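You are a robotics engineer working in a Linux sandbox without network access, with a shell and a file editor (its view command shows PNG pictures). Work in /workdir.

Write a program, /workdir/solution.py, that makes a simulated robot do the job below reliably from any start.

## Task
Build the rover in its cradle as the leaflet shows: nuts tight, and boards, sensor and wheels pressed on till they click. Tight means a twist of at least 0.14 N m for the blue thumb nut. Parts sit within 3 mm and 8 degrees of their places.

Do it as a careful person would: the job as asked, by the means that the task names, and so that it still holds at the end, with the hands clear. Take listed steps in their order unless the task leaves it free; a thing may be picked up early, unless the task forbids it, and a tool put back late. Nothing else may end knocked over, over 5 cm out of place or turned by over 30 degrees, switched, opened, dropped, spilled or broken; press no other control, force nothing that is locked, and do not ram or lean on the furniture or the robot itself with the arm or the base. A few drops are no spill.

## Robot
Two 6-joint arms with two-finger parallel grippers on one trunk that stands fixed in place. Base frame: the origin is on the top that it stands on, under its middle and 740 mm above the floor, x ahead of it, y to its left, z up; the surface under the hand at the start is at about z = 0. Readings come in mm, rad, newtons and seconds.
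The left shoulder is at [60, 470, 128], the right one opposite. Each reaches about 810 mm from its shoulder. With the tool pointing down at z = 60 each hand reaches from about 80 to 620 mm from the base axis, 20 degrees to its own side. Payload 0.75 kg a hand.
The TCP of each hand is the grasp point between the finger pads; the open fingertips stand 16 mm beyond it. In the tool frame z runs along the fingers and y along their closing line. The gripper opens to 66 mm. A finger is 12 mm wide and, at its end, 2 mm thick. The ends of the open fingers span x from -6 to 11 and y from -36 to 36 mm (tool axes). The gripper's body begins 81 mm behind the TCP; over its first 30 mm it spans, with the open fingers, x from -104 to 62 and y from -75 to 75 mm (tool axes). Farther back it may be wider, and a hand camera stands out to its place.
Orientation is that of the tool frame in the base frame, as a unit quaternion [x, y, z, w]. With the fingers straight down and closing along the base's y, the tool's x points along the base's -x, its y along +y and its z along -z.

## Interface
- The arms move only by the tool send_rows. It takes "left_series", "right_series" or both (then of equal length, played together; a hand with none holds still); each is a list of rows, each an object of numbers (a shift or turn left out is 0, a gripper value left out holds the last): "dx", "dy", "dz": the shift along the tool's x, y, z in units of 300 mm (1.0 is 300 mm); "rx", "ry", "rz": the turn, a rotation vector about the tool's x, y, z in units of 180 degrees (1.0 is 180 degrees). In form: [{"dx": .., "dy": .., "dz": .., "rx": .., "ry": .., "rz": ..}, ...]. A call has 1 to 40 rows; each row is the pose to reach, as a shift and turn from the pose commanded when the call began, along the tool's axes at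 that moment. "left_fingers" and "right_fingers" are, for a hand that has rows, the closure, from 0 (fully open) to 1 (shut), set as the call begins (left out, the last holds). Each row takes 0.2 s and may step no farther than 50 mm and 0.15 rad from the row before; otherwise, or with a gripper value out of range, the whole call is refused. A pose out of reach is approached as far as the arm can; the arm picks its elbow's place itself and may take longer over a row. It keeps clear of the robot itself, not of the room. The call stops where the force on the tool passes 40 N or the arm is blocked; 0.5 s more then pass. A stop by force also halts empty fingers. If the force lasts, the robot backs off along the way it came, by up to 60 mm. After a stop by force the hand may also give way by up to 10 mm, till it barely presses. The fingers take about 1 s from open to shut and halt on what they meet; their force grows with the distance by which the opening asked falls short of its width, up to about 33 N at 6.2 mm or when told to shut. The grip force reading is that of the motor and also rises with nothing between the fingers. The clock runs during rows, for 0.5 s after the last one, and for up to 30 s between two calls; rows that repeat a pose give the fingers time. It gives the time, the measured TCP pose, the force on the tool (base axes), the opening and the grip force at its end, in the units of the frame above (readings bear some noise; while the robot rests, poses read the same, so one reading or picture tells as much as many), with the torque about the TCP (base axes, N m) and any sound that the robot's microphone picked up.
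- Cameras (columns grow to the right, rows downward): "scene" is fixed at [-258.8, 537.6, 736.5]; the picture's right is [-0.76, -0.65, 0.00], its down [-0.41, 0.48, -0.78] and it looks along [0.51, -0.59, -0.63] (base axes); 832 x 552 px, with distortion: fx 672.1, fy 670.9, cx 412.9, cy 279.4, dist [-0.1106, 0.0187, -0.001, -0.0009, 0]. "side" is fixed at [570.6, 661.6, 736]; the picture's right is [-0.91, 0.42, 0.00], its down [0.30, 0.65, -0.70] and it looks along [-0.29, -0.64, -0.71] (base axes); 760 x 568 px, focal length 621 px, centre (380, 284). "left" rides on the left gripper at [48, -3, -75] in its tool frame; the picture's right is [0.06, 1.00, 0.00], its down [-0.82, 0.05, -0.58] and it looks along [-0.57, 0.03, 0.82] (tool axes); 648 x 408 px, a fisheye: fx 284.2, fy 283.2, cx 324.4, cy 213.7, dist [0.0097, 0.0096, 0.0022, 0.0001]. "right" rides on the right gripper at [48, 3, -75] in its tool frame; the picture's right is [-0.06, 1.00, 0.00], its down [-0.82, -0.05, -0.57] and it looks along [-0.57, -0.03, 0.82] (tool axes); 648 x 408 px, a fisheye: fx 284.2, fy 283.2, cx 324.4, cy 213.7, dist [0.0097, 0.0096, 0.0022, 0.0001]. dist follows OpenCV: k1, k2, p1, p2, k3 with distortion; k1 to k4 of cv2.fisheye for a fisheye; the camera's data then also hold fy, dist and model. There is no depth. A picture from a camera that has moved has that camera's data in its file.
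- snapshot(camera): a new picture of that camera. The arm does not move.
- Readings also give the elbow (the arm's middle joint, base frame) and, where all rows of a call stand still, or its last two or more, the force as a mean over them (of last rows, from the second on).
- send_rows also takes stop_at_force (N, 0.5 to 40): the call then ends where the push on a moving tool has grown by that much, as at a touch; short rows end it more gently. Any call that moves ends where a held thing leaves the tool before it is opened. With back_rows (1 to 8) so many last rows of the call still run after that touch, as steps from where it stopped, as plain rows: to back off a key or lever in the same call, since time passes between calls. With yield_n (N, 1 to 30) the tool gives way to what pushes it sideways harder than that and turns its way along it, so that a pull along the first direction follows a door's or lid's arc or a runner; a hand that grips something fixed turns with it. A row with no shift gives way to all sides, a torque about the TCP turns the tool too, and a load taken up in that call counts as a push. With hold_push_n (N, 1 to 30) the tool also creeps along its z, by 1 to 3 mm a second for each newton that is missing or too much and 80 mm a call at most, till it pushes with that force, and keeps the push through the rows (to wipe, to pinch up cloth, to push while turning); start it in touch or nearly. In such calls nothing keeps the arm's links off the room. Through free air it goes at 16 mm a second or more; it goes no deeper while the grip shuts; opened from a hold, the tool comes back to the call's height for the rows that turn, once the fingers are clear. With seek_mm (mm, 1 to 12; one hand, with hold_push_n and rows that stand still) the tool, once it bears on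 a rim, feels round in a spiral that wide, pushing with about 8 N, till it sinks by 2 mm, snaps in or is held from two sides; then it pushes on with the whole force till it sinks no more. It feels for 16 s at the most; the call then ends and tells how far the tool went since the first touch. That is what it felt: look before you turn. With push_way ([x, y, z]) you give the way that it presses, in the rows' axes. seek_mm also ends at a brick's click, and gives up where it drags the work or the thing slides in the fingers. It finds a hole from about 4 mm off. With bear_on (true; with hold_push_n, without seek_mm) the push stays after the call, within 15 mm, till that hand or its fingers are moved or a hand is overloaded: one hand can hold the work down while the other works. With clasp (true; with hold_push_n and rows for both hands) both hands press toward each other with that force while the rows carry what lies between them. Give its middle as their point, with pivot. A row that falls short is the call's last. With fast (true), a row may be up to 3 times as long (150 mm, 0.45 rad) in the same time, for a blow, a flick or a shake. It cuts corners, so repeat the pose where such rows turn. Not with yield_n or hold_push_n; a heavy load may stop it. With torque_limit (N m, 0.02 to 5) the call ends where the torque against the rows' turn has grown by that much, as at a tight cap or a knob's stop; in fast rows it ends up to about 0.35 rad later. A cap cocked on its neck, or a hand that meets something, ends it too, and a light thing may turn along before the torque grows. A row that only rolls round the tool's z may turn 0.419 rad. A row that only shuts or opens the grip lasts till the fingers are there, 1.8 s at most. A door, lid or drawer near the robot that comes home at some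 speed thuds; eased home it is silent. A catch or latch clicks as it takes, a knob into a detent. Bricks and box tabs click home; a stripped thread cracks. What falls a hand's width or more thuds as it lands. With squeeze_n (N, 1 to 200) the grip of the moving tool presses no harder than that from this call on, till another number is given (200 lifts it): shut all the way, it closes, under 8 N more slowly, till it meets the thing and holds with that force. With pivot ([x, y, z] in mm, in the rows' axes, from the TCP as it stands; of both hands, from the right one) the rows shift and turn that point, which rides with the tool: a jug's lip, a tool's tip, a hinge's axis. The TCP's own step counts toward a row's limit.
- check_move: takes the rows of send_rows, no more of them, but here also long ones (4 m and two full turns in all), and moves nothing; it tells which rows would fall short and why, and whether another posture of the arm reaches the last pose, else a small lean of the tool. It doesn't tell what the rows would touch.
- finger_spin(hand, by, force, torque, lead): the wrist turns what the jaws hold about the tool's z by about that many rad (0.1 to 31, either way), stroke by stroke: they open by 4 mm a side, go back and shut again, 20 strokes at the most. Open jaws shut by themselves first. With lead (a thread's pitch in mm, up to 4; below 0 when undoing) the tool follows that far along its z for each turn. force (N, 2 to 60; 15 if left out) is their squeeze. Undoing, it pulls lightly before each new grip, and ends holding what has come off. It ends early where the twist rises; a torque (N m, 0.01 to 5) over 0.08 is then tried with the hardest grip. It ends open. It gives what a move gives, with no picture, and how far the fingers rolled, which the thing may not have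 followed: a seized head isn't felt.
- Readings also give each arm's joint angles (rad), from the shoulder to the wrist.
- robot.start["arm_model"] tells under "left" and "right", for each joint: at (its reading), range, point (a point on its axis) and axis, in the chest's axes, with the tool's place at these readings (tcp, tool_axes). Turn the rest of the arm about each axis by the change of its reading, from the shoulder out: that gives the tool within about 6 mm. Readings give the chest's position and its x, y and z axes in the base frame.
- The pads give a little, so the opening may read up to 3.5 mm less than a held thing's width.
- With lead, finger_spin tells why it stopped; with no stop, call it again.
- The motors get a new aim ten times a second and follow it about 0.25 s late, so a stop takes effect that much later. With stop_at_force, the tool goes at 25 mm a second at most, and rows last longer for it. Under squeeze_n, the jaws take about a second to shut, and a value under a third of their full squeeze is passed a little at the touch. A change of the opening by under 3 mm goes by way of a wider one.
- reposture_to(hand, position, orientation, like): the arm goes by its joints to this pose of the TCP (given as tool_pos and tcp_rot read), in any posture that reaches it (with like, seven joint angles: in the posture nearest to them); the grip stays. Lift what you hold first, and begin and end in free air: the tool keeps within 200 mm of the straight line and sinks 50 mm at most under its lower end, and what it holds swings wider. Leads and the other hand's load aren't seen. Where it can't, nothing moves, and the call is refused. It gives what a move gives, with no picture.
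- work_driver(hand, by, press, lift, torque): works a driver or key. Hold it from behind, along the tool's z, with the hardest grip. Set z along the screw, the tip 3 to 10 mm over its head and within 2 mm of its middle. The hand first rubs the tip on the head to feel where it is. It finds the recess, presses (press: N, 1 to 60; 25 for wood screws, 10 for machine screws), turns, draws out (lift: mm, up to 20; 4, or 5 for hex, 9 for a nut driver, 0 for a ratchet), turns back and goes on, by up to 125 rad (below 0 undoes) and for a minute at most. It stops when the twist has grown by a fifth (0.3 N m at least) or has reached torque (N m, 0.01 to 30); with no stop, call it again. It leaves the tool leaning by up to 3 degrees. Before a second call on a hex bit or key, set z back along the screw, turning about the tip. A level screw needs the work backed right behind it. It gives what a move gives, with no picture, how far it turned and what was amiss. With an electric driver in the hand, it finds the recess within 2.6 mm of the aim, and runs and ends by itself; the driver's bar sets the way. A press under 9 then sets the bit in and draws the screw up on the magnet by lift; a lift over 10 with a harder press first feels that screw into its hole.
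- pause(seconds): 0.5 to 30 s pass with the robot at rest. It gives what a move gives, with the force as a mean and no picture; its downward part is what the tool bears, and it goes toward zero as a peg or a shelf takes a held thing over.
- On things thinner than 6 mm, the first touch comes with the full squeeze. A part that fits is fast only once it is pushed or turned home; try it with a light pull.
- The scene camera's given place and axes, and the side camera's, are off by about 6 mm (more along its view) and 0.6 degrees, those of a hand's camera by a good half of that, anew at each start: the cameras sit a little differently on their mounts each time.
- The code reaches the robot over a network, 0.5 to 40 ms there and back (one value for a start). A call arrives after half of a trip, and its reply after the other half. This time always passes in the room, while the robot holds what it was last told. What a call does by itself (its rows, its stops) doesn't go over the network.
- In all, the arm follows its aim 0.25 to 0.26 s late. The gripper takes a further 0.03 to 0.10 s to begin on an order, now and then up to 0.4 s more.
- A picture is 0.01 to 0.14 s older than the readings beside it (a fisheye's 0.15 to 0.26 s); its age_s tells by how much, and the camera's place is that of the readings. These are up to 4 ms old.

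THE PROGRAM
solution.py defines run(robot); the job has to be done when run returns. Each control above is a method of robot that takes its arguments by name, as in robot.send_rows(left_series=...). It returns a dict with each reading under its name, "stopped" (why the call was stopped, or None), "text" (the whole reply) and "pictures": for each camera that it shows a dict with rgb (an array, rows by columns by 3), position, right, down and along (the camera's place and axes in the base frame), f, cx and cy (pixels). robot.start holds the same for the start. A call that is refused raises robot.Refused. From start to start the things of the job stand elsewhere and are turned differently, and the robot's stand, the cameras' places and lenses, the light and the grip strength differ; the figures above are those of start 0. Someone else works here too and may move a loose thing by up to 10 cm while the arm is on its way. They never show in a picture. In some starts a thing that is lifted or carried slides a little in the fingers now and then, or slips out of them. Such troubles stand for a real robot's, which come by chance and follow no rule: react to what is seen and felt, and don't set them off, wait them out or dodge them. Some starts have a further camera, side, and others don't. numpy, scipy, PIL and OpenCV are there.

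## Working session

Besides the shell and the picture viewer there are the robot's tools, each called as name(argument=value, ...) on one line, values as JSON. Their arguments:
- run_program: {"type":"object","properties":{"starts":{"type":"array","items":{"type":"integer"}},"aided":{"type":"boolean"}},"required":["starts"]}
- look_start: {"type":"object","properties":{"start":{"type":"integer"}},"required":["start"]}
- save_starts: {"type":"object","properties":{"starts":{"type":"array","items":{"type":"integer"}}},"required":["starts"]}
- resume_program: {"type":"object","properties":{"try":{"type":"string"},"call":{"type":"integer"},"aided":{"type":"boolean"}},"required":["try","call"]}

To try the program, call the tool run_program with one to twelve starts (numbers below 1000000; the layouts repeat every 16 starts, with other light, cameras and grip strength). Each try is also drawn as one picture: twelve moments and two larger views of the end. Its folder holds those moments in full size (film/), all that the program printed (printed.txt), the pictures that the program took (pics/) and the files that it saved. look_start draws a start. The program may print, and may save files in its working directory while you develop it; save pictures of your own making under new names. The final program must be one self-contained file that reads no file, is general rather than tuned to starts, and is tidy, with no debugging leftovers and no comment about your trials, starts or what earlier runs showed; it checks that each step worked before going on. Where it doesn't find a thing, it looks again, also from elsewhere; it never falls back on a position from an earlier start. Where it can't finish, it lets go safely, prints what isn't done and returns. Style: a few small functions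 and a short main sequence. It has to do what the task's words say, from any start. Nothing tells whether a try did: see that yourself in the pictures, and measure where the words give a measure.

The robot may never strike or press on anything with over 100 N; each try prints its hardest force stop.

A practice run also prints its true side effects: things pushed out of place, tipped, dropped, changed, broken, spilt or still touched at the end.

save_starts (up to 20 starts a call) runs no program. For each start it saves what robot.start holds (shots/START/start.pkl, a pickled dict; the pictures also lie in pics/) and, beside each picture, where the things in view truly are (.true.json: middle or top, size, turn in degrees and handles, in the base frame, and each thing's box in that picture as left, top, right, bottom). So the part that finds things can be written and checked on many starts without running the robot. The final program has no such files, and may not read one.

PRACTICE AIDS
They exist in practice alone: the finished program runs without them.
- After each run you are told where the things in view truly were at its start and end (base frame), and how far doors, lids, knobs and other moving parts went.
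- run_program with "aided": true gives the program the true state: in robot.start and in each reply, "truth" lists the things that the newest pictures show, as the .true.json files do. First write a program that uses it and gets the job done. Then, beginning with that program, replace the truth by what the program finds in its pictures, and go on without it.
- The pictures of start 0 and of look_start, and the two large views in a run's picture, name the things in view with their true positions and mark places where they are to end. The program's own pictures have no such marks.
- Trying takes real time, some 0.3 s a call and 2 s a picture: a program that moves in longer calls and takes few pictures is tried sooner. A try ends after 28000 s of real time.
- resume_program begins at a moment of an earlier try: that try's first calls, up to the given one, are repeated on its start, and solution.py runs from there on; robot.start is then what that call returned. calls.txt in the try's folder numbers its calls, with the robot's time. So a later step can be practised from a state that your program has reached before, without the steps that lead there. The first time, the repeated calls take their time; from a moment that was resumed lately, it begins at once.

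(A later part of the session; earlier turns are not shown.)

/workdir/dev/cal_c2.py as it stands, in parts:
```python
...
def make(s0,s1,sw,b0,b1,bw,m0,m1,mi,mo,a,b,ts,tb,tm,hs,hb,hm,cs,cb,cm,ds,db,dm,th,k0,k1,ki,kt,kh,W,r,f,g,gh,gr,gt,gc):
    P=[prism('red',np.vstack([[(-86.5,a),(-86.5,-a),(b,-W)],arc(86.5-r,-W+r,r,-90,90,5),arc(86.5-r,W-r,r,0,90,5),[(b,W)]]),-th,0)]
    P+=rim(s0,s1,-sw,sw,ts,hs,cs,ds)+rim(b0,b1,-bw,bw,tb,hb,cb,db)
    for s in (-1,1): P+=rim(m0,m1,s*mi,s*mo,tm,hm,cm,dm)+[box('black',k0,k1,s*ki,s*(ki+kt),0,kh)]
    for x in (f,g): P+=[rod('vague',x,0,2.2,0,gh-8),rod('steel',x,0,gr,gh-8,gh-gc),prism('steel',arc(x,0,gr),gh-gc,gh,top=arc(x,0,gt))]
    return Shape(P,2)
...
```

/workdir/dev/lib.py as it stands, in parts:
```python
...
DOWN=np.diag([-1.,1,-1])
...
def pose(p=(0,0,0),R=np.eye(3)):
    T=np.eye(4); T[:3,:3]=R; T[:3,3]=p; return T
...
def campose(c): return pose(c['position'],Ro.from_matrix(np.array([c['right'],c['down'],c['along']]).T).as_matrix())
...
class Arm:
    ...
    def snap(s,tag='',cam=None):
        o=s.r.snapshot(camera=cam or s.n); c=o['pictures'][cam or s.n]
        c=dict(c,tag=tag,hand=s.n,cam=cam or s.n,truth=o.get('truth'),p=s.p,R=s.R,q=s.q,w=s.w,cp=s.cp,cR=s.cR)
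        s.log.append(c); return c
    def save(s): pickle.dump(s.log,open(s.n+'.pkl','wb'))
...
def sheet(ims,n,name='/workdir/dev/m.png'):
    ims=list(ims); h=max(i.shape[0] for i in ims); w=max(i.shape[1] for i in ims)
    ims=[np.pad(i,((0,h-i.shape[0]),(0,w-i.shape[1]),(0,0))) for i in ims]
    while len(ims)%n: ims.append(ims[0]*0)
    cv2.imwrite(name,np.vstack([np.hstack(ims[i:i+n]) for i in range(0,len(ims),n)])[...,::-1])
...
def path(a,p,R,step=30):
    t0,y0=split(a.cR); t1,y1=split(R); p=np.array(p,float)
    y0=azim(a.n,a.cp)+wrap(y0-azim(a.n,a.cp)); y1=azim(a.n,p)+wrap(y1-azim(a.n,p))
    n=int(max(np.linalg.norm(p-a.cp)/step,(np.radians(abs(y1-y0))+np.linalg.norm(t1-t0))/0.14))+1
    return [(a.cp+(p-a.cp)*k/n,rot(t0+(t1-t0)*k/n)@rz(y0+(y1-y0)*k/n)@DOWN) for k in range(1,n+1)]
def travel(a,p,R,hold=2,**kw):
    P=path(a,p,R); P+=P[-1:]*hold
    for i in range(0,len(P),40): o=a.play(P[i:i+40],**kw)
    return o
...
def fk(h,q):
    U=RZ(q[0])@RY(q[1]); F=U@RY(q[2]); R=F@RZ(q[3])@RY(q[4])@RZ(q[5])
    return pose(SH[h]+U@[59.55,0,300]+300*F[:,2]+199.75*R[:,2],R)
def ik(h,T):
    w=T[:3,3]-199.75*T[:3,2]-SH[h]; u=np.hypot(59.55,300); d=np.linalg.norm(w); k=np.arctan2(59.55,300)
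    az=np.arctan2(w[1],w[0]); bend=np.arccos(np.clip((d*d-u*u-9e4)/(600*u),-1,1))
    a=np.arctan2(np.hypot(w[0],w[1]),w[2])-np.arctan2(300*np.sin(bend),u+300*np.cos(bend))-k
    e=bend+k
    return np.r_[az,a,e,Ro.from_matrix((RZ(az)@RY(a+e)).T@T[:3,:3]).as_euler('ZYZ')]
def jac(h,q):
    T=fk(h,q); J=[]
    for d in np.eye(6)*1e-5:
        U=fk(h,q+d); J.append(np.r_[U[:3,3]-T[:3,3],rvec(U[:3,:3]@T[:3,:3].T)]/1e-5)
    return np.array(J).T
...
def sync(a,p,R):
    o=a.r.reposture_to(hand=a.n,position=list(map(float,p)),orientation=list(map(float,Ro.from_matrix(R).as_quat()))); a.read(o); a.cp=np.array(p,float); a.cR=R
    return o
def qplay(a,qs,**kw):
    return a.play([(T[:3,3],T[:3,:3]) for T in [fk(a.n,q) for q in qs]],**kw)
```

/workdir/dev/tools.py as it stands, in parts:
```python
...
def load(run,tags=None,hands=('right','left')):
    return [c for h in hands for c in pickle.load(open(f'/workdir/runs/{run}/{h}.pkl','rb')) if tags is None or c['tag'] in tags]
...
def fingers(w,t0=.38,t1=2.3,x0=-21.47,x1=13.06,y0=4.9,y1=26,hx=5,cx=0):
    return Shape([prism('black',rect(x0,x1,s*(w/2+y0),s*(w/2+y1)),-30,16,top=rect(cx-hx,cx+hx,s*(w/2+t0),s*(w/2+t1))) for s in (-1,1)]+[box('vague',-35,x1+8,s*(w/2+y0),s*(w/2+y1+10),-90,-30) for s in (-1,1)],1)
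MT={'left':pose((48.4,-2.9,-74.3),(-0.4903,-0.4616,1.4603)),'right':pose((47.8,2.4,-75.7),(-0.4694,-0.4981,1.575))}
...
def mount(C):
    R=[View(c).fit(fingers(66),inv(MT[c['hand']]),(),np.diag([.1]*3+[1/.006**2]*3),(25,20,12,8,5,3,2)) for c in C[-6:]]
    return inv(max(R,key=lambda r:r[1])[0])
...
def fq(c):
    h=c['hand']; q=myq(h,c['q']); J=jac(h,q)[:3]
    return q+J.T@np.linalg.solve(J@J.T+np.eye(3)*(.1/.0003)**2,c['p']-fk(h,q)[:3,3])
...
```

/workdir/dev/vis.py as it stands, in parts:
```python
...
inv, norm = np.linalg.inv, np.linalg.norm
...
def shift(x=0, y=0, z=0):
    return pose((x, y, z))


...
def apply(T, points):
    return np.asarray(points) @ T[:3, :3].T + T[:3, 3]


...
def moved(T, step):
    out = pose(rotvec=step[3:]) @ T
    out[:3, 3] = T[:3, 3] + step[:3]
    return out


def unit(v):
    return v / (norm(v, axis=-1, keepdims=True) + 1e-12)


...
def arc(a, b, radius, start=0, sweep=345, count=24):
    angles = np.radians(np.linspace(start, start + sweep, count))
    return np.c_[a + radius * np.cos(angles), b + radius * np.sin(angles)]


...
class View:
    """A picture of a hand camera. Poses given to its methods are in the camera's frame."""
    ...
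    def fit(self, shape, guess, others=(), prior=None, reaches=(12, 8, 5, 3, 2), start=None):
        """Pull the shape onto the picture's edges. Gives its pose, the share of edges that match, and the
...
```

View /workdir/dev/m.png

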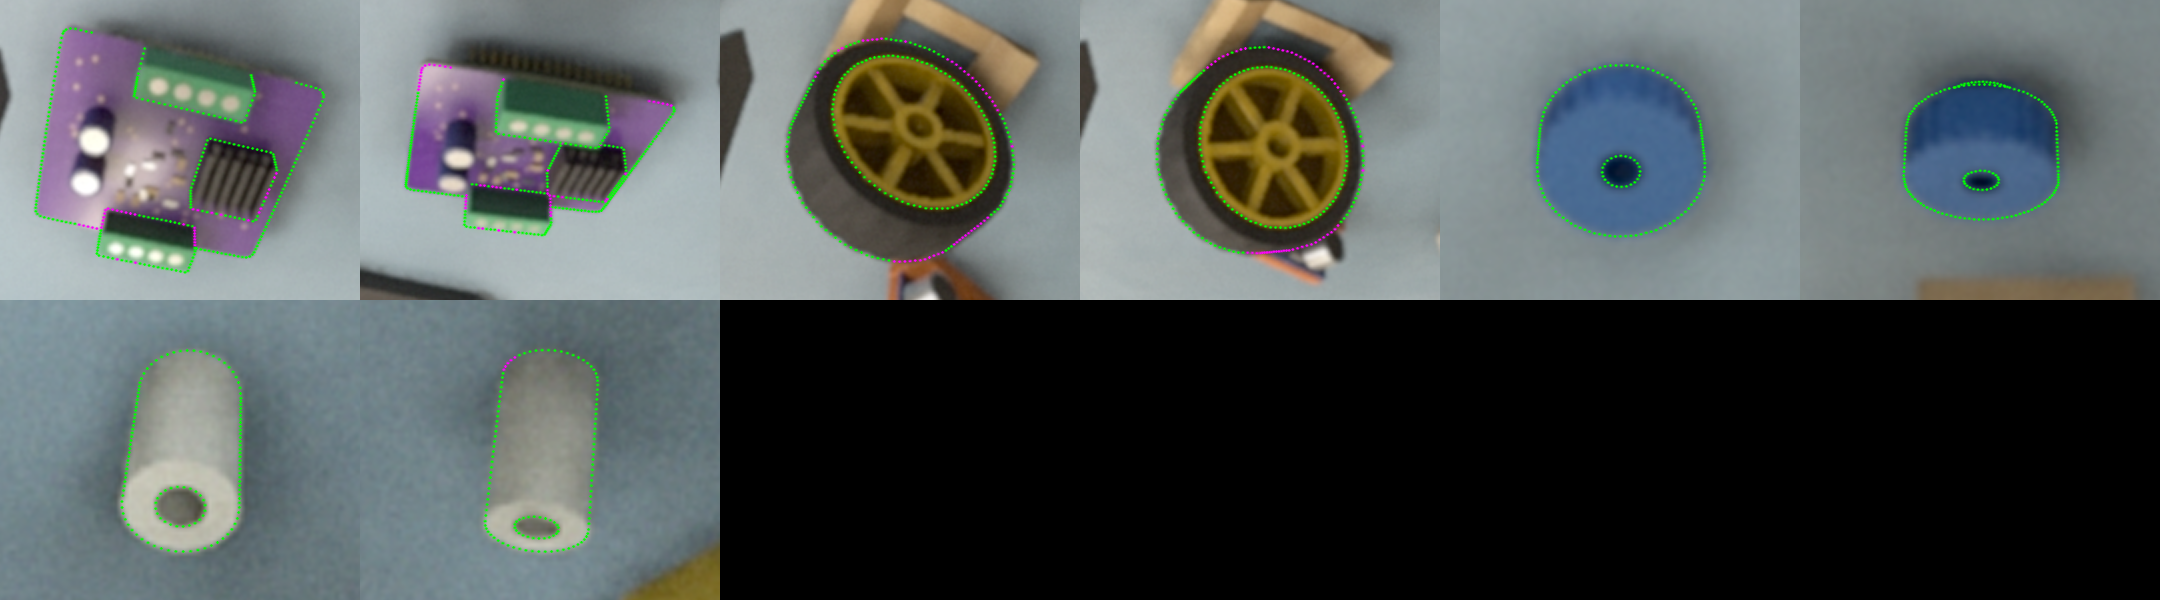

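```bash
cd /workdir/dev
python3 -c "
from tools import *
par,Ts,CC=pickle.load(open('ch.pkl','rb'))
h='right'; off=np.radians([1.9,0.36,-0.02,-4.28,-1.82,1.23]); M=moved(MT[h],np.r_[3.58,1.35,1.88,np.radians([.4,-.39,0])])
k=0
for c,T in zip(CC,Ts):
  if c['run']=='008_start7' and c['hand']==h and c['tag']=='chassis':
    qt=ik(h,shift(289,-10,35)@inv(T)@inv(M))-off; U=np.eye(4);U[:3,:3]=c['cR'];U[:3,3]=c['cp']; qc=ik(h,U); q=fq(c)
    if k==0: q0=qc; b=qt-q
    k+=1; f=lambda v:' '.join(f'{x*1000:4.0f}' for x in v)
    if k<26: print(f(qc-q0)[:4],'| cmd-read',f(qc-q),'| read-true',f(q-qt+b))
"
```

```text
   0 | cmd-read    1   -7   -6   -0    1    2 | read-true    0    0    0    0    0    0
   6 | cmd-read    3  -14   -1    6   -2    5 | read-true    2   -0   -1    1   -1    0
  12 | cmd-read    7  -20    4    3   -8    7 | read-true   -0   -0   -1    3   -0    3
  18 | cmd-read    5  -26   -6    2    2    8 | read-true    1   -2    3    7   -5   -2
  24 | cmd-read    6  -31   -4    4   -3    6 | read-true    0   -1    2    3   -2    2
  30 | cmd-read    3  -31   -7    6    0    5 | read-true    4   -2    1    2   -2    2
  36 | cmd-read    5  -28  -10    0    2   11 | read-true   -0   -5    4    9   -6   -2
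  30 | cmd-read   -1  -21  -17   -1    3   -5 | read-true   -0   -3    3    0    5   -4
  24 | cmd-read   -3  -16  -15   -5   -2   -2 | read-true   -2   -1   -0   -2    3   -3
  18 | cmd-read   -4  -10  -17   -4    8   -5 | read-true   -2   -1    1   -1   -1   -4
  12 | cmd-read   -4  -11  -15   -2    2   -5 | read-true   -1   -0    0   -3    2   -2
   6 | cmd-read   -4  -11  -13   -6    0   -2 | read-true   -1   -1    0   -4    1   -3
   0 | cmd-read   -8  -12  -12   -2   -1   -8 | read-true   -0    1   -1   -3    1   -1
  -6 | cmd-read   -7   -5  -17   -2    6   -5 | read-true    0    0   -2   -6    4   -2
 -12 | cmd-read   -3  -10  -13   -8    2   -0 | read-true   -2    2   -4   -3    2   -6
 -18 | cmd-read   -5   -8  -18   -7    4   -6 | read-true   -1    2   -3   -4    3   -3
 -24 | cmd-read   -6  -13  -13   -4   -0   -1 | read-true    1    2   -3   -6    2   -2
 -30 | cmd-read   -6  -10  -16   -4    1   -9 | read-true    1    1   -3   -4    2    1
 -36 | cmd-read   -6   -7  -16   -3    7   -6 | read-true    1    1   -3   -6    1   -1
 -30 | cmd-read    0  -14   -7    1   -7   10 | read-true    1    1   -2   -2   -2    2
 -24 | cmd-read    7  -20   -1    1  -11   11 | read-true    1    1   -2    0   -1    1
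 -18 | cmd-read    5  -25   -4   -0    0    6 | read-true    3    1   -0    3   -9    2
 -12 | cmd-read    3  -31    1    2  -14    5 | read-true    5    1   -3   -0    2    3
  -6 | cmd-read    7  -32   -4   -1   -4    7 | read-true    2    0   -2    3    1    2
   0 | cmd-read    8  -31   -7   -2    1    8 | read-true    1   -1    1    4   -4    2
```

```bash
cd /workdir; cat > solution.py <<'E'
import sys; sys.path.insert(0,'/workdir/dev')
from lib import *
def run(robot):
    sys.stdout=open("log.txt","w",buffering=1)
    L=Arm(robot,'left'); a=Arm(robot,'right')
    travel(L,[250,300,250],DOWN)
    c=np.array([269,-20,110.])
    travel(a,c+[0,0,30],DOWN); sync(a,c,DOWN)
    q0=ik(a.n,pose(c,DOWN)); d=np.array([5.5,14,10,5,6,9])/1000
    for j in (0,4,3):
        e=np.eye(6)[j]/1000
        qplay(a,[q0-e*12,q0],quiet=True)
        for k in range(0,22):
            qplay(a,[q0+e*k],quiet=True); a.snap(f'ramp{j}')
    rng=np.random.default_rng(0)
    for mode in ('d1','d2','comp'):
      for i in range(8):
        qplay(a,[q0+rng.normal(0,1.3,6)*d]*2,quiet=True)
        if mode=='d1': qplay(a,[q0+d*x*(-1)**k for k,x in enumerate(np.linspace(3,.5,20))]+[q0],quiet=True)
        if mode=='d2': qplay(a,[q0+d*x*(-1)**k for k,x in enumerate(np.linspace(1.7,.5,14)) for _ in (0,1)]+[q0],quiet=True)
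        if mode=='comp': qplay(a,[q0-d*2.5]*2+[q0+d*x for x in np.linspace(0,1,8)]+[q0+d*.5],quiet=True)
        a.snap(mode)
    a.save()
E
```

```text
(no output)
```

run_program(starts=[7], aided=true)

```text
start 7: the program crashed; ended at 58 s after 140 calls; force stops 0; side effects: none; picture: runs/009_start7/film.png
truly, at the start (base frame, mm): gear motor middle [155.0, 204.0, 11.0], turned 145.0 degrees; spacer sleeve middle [448.0, -151.0, 11.0], turned -23.0 degrees; gear motor middle [171.0, -225.0, 11.0], turned 26.0 degrees; spacer sleeve middle [267.0, 116.0, 11.0], turned -162.0 degrees; battery pack middle [184.0, -132.0, 9.0], turned 158.0 degrees; rover deck middle [330.0, 371.0, 13.0], turned -36.0 degrees; rover wheel middle [340.0, 185.0, 27.0], turned 0.0 degrees; blue thumb nut middle [165.0, 64.0, 7.0], turned -28.0 degrees; rover wheel middle [340.0, -205.0, 27.0], turned 0.0 degrees; blue thumb nut middle [273.0, -147.0, 7.0], turned -144.0 degrees; rover controller board middle [-11.0, -283.0, 5.0], turned 25.0 degrees; motor shield middle [348.0, -345.0, 10.0], turned -42.0 degrees; distance sensor middle [436.0, 29.0, 14.0], turned 148.0 degrees; rover chassis middle [289.0, -10.0, 45.0], turned -90.0 degrees; rover leaflet middle [585.0, -53.0, 133.0], turned -93.0 degrees
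truly, at the end (base frame, mm): gear motor middle [155.0, 204.0, 11.0], turned 145.0 degrees; spacer sleeve middle [448.0, -151.0, 11.0], turned -23.0 degrees; gear motor middle [171.0, -225.0, 11.0], turned 26.0 degrees; spacer sleeve middle [267.0, 116.0, 11.0], turned -162.0 degrees; battery pack middle [184.0, -132.0, 9.0], turned 158.0 degrees; rover deck middle [330.0, 371.0, 13.0], turned -36.0 degrees; rover wheel middle [340.0, 185.0, 27.0], turned 0.0 degrees; blue thumb nut middle [165.0, 64.0, 7.0], turned -28.0 degrees; rover wheel middle [340.0, -205.0, 27.0], turned 0.0 degrees; blue thumb nut middle [273.0, -147.0, 7.0], turned -144.0 degrees; rover controller board middle [-11.0, -283.0, 5.0], turned 25.0 degrees; motor shield middle [348.0, -345.0, 10.0], turned -42.0 degrees; distance sensor middle [436.0, 29.0, 14.0], turned 148.0 degrees; rover chassis middle [289.0, -10.0, 45.0], turned -90.0 degrees; rover leaflet middle [585.0, -53.0, 133.0], turned -93.0 degrees
Traceback (most recent call last):
  File "solution.py", line 19, in run
    if mode=='d1': qplay(a,[q0+d*x*(-1)**k for k,x in enumerate(np.linspace(3,.5,20))]+[q0],quiet=True)
                   ~~~~~^^^^^^^^^^^^^^^^^^^^^^^^^^^^^^^^^^^^^^^^^^^^^^^^^^^^^^^^^^^^^^^^^^^^^^^^^^^^^^^
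  File "/workdir/dev/lib.py", line 104, in qplay
    return a.play([(T[:3,3],T[:3,:3]) for T in [fk(a.n,q) for q in qs]],**kw)
           ~~~~~~^^^^^^^^^^^^^^^^^^^^^^^^^^^^^^^^^^^^^^^^^^^^^^^^^^^^^^^^^^^^
  File "/workdir/dev/lib.py", line 34, in play
    o=s.r.send_rows(**{s.n+'_series':s.rows(poses)},**kw); s.read(o); s.cp=np.array(poses[-1][0],float); s.cR=poses[-1][1]
Refused: row 2 steps farther than a row can; nothing moved
```

```bash
cd /workdir/dev; python3 -c "
from tools import *
import cal_c2
par,Ts,CC=pickle.load(open('ch.pkl','rb')); sh=cal_c2.make(**par)
h='right'; off=np.radians([1.9,0.36,-0.02,-4.28,-1.82,1.23]); M=moved(MT[h],np.r_[3.58,1.35,1.88,np.radians([.4,-.39,0])])
C=load('009_start7',None,[h]); oth=[(fingers(66),inv(mount(C)))]
for tag in ('ramp0','ramp4','ramp3','d1','d2','comp'):
  P=[];Q=[]
  for c in C:
    if c['tag']!=tag: continue
    T,s,_=View(c).fit(sh,inv(fk(h,fq(c)+off)@M)@shift(289,-10,35),oth)
    P.append((shift(289,-10,35)@inv(T)@inv(M))[:3,3]); Q.append(c['p']); q=fq(c)
  P=np.array(P);Q=np.array(Q)
  if tag[0]=='r':
    u=jac(h,q)[:3,int(tag[-1])]; print(tag,'mm/step',norm(u)/1000); u=unit(u); print(' read',((Q-Q[0])@u).round(1).tolist()); print(' true',((P-P[0])@u).round(1).tolist())
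  else: print(tag,'read',Q.mean(0),Q.std(0),'true',P.mean(0),P.std(0))
"
```

```text
Traceback (most recent call last):
  File "<string>", line 6, in <module>
    C=load('009_start7',None,[h]); oth=[(fingers(66),inv(mount(C)))]
  File "/workdir/dev/tools.py", line 6, in load
    return [c for h in hands for c in pickle.load(open(f'/workdir/runs/{run}/{h}.pkl','rb')) if tags is None or c['tag'] in tags]
                                                  ~~~~^^^^^^^^^^^^^^^^^^^^^^^^^^^^^^^^^^^^^
FileNotFoundError: [Errno 2] No such file or directory: '/workdir/runs/009_start7/right.pkl'
```

```bash
cd /workdir; sed -i 's/d=np.array(\[5.5,14,10,5,6,9\])/d=np.array([5.5,13,-9,5,7,9])/; s/^    for j in (0,4,3):/    for j in (0,4):/' solution.py; cat > dev/t1.py <<'E'
from tools import *
import cal_c2
par,Ts,CC=pickle.load(open('ch.pkl','rb')); sh=cal_c2.make(**par)
h='right'; off=np.radians([1.9,0.36,-0.02,-4.28,-1.82,1.23]); M=moved(MT[h],np.r_[3.58,1.35,1.88,np.radians([.4,-.39,0])])
C=load(sys.argv[1],None,[h]); oth=[(fingers(66),inv(mount(C)))]
for tag in dict.fromkeys(c['tag'] for c in C):
  P=[];Q=[]
  for c in C:
    if c['tag']!=tag: continue
    T,s,_=View(c).fit(sh,inv(fk(h,fq(c)+off)@M)@shift(289,-10,35),oth)
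    P.append((shift(289,-10,35)@inv(T)@inv(M))[:3,3]); Q.append(c['p']); q=fq(c)
  P=np.array(P);Q=np.array(Q)
  if tag[0]=='r':
    u=jac(h,q)[:3,int(tag[-1])]; print(tag,'mm/step',norm(u)/1000); u=unit(u); print(' read',((Q-Q[0])@u).round(1).tolist()); print(' true',((P-P[0])@u).round(1).tolist())
  else: print(tag,'read',Q.mean(0),Q.std(0),'true',P.mean(0),P.std(0))
E
```

```text
(no output)
```

run_program(starts=[7], aided=true)

```text
start 7: the program ran to its end; ended at 172 s after 165 calls; force stops 0; side effects: none; picture: runs/010_start7/film.png
truly, at the start (base frame, mm): gear motor middle [155.0, 204.0, 11.0], turned 145.0 degrees; spacer sleeve middle [448.0, -151.0, 11.0], turned -23.0 degrees; gear motor middle [171.0, -225.0, 11.0], turned 26.0 degrees; spacer sleeve middle [267.0, 116.0, 11.0], turned -162.0 degrees; battery pack middle [184.0, -132.0, 9.0], turned 158.0 degrees; rover deck middle [330.0, 371.0, 13.0], turned -36.0 degrees; rover wheel middle [340.0, 185.0, 27.0], turned 0.0 degrees; blue thumb nut middle [165.0, 64.0, 7.0], turned -28.0 degrees; rover wheel middle [340.0, -205.0, 27.0], turned 0.0 degrees; blue thumb nut middle [273.0, -147.0, 7.0], turned -144.0 degrees; rover controller board middle [-11.0, -283.0, 5.0], turned 25.0 degrees; motor shield middle [348.0, -345.0, 10.0], turned -42.0 degrees; distance sensor middle [436.0, 29.0, 14.0], turned 148.0 degrees; rover chassis middle [289.0, -10.0, 45.0], turned -90.0 degrees; rover leaflet middle [585.0, -53.0, 133.0], turned -93.0 degrees
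truly, at the end (base frame, mm): gear motor middle [155.0, 204.0, 11.0], turned 145.0 degrees; spacer sleeve middle [448.0, -151.0, 11.0], turned -23.0 degrees; gear motor middle [171.0, -225.0, 11.0], turned 26.0 degrees; spacer sleeve middle [267.0, 116.0, 11.0], turned -162.0 degrees; battery pack middle [184.0, -132.0, 9.0], turned 158.0 degrees; rover deck middle [330.0, 371.0, 13.0], turned -36.0 degrees; rover wheel middle [340.0, 185.0, 27.0], turned 0.0 degrees; blue thumb nut middle [165.0, 64.0, 7.0], turned -28.0 degrees; rover wheel middle [340.0, -205.0, 27.0], turned 0.0 degrees; blue thumb nut middle [273.0, -147.0, 7.0], turned -144.0 degrees; rover controller board middle [-11.0, -283.0, 5.0], turned 25.0 degrees; motor shield middle [348.0, -345.0, 10.0], turned -42.0 degrees; distance sensor middle [436.0, 29.0, 14.0], turned 148.0 degrees; rover chassis middle [289.0, -10.0, 45.0], turned -90.0 degrees; rover leaflet middle [585.0, -53.0, 133.0], turned -93.0 degrees
```

```bash
cd /workdir/dev; python3 t1.py 010_start7
```

```text
ramp0 mm/step 0.493218524339485
 read [0.0, 0.0, 0.1, 0.0, -0.0, 0.2, 0.4, 1.9, 1.9, 2.0, 3.5, 3.8, 4.0, 4.2, 5.5, 5.5, 5.7, 6.3, 6.6, 7.6, 9.1, 9.6]
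 true [0.0, 0.0, 0.1, 0.1, 0.1, 0.2, 0.4, 1.1, 2.3, 2.4, 2.6, 3.7, 3.8, 4.3, 4.7, 5.8, 5.8, 5.8, 6.8, 7.3, 8.1, 9.4]
ramp4 mm/step 0.19975000000116594
 read [0.0, 0.0, 0.1, 0.0, 0.1, 0.1, 0.5, 0.6, 0.7, 0.8, 0.8, 1.0, 1.7, 2.9, 2.9, 2.9, 3.0, 3.9, 4.1, 4.2, 4.2, 4.2]
 true [0.0, 0.0, 0.0, 0.0, 0.1, 0.1, 0.3, 0.6, 0.7, 0.7, 0.7, 0.9, 1.7, 2.3, 2.9, 2.9, 3.0, 3.4, 4.0, 4.0, 4.0, 4.0]
d1 read [266.06 -22.95  96.7 ] [0.64 0.6  0.92] true [266.72 -16.14  94.09] [0.59 0.63 0.85]
d2 read [266.61 -22.44  97.45] [0.47 0.51 0.91] true [267.49 -15.58  94.72] [0.41 0.51 0.9 ]
comp read [265.31 -23.2   97.98] [0.34 0.37 0.47] true [266.12 -16.37  95.  ] [0.34 0.26 0.4 ]
```

```bash
cd /workdir/dev
python3 -c "
from tools import *
from scipy.optimize import least_squares
for s in (3,10):
  rec=[x for x in pickle.load(open(f'../runs/008_start{s}/rec.pkl','rb')) if x['h']=='right']
  Js=[jac('right',x['q']) for x in rec]
  def res(p):
    return np.concatenate([np.r_[np.linalg.pinv(J[:3].T/1000)@(p[:6]*(x['qc']-x['q']+[0,p[6],p[7],0,0,0]))+x['f'],20*(np.linalg.pinv(J[3:].T)@(p[8:14]*(x['qc']-x['q']+[0,p[6],p[7],0,0,0]))+x['t'])] for J,x in zip(Js,rec)])
  o=least_squares(res,[80,80,80,10,10,10,.02,.01]+[10]*6); print(o.x,o.fun.reshape(-1,6).std(0))
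ims=[]
for s,cam in ((14,'scene'),(11,'scene'),(0,'side'),(9,'scene')):
  d=pickle.load(open(f'../shots/{s}/start.pkl','rb')); c=d['pictures'][cam]; im=(255*(c['rgb']/255)**.6).astype('uint8').copy()
  K=np.array([[c['f'],0,c['cx']],[0,c.get('fy',c['f']),c['cy']],[0,0,1]])
  def pl(P,col): cv2.polylines(im,[cv2.projectPoints(apply(inv(campose(c)),P),np.zeros(3),np.zeros(3),K,np.array(c.get('dist',[0]*5),float))[0].round().astype('int32')],True,col)
  for x,y,z,r in ((0,0,0,50),(0,0,35,50),(0,0,90,30),(-50,0,200,22),(-100,0,300,22),(60,-470,0,100),(60,-470,80,65),(60,-470,160,65),(60,470,0,100),(60,470,80,65),(60,470,160,65)): pl(np.c_[arc(x,y,r),[z]*24],(255,255,0))
  for h in ('left','right'):
    T=pose(d[h+'_tool_pos'],Rotation.from_quat(d[h+'_tcp_rot']).as_rotvec())
    pl(apply(T,[(62,75,-81),(62,-75,-81),(-104,-75,-81),(-104,75,-81)]),(0,255,0)); pl(apply(T,[(62,0,-81),(-140,0,-81),(-140,0,-160),(62,0,-160)]),(255,0,0))
  ims.append(im[:520,:800])
sheet(ims,2)
"
```

```text
[  57.72  135.22  415.86   25.52  282.63 1709.74    0.02    0.01  -10.02    6.55  -20.45    9.64   -5.64   14.93] [1.6  2.95 1.95 1.36 1.   1.01]
[  44.47  116.19  365.43   43.48  202.96 7551.82    0.02    0.01   -7.56    6.48  -10.86    8.94    7.02   12.86] [0.87 2.62 1.69 1.18 0.88 1.02]
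```

View /workdir/dev/m.png

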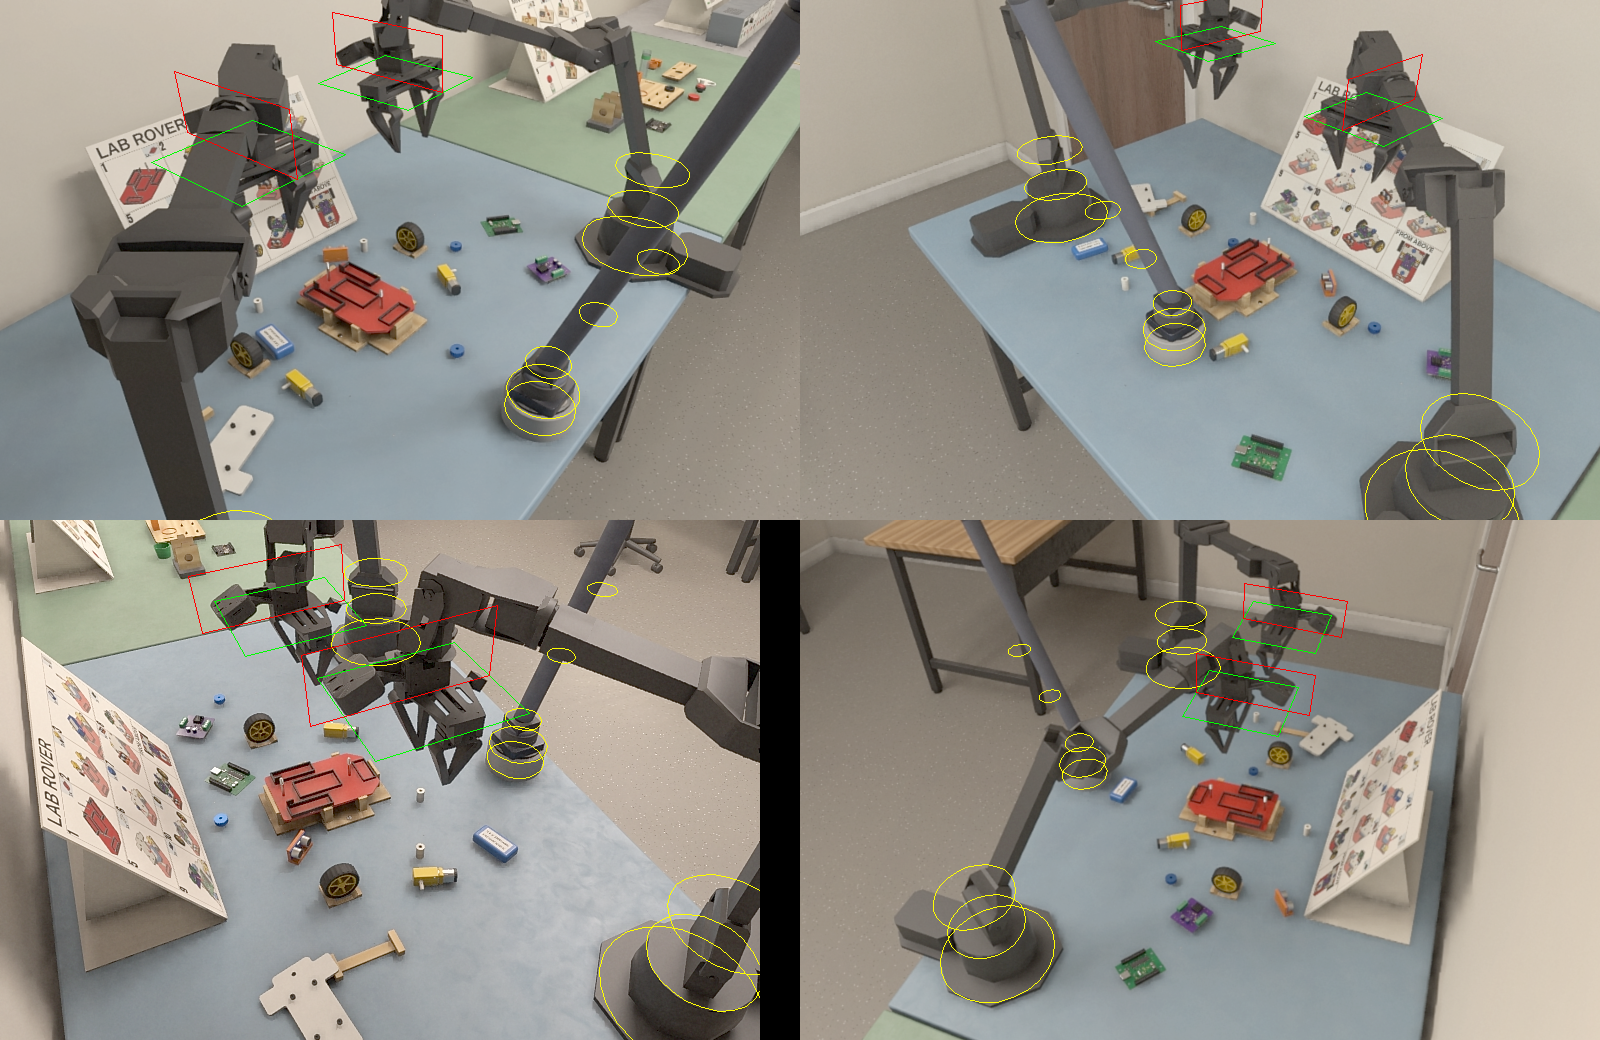

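```bash
cd /workdir; ls; ls dev runs
```

```text
dev
pics
runs
shots
solution.py
start0
dev:
__pycache__
cal_a.py
cal_c.py
cal_c2.py
cal_f.py
cal_p.py
ch.pkl
lay.py
lib.py
m.png
m2.png
t1.py
tools.py
vis.py

runs:
002_start1
003_start0
004_start10
005_start13
006_start13
007_start10
007_start3
007_start7
008_start10
008_start3
008_start7
009_start7
010_start7
```

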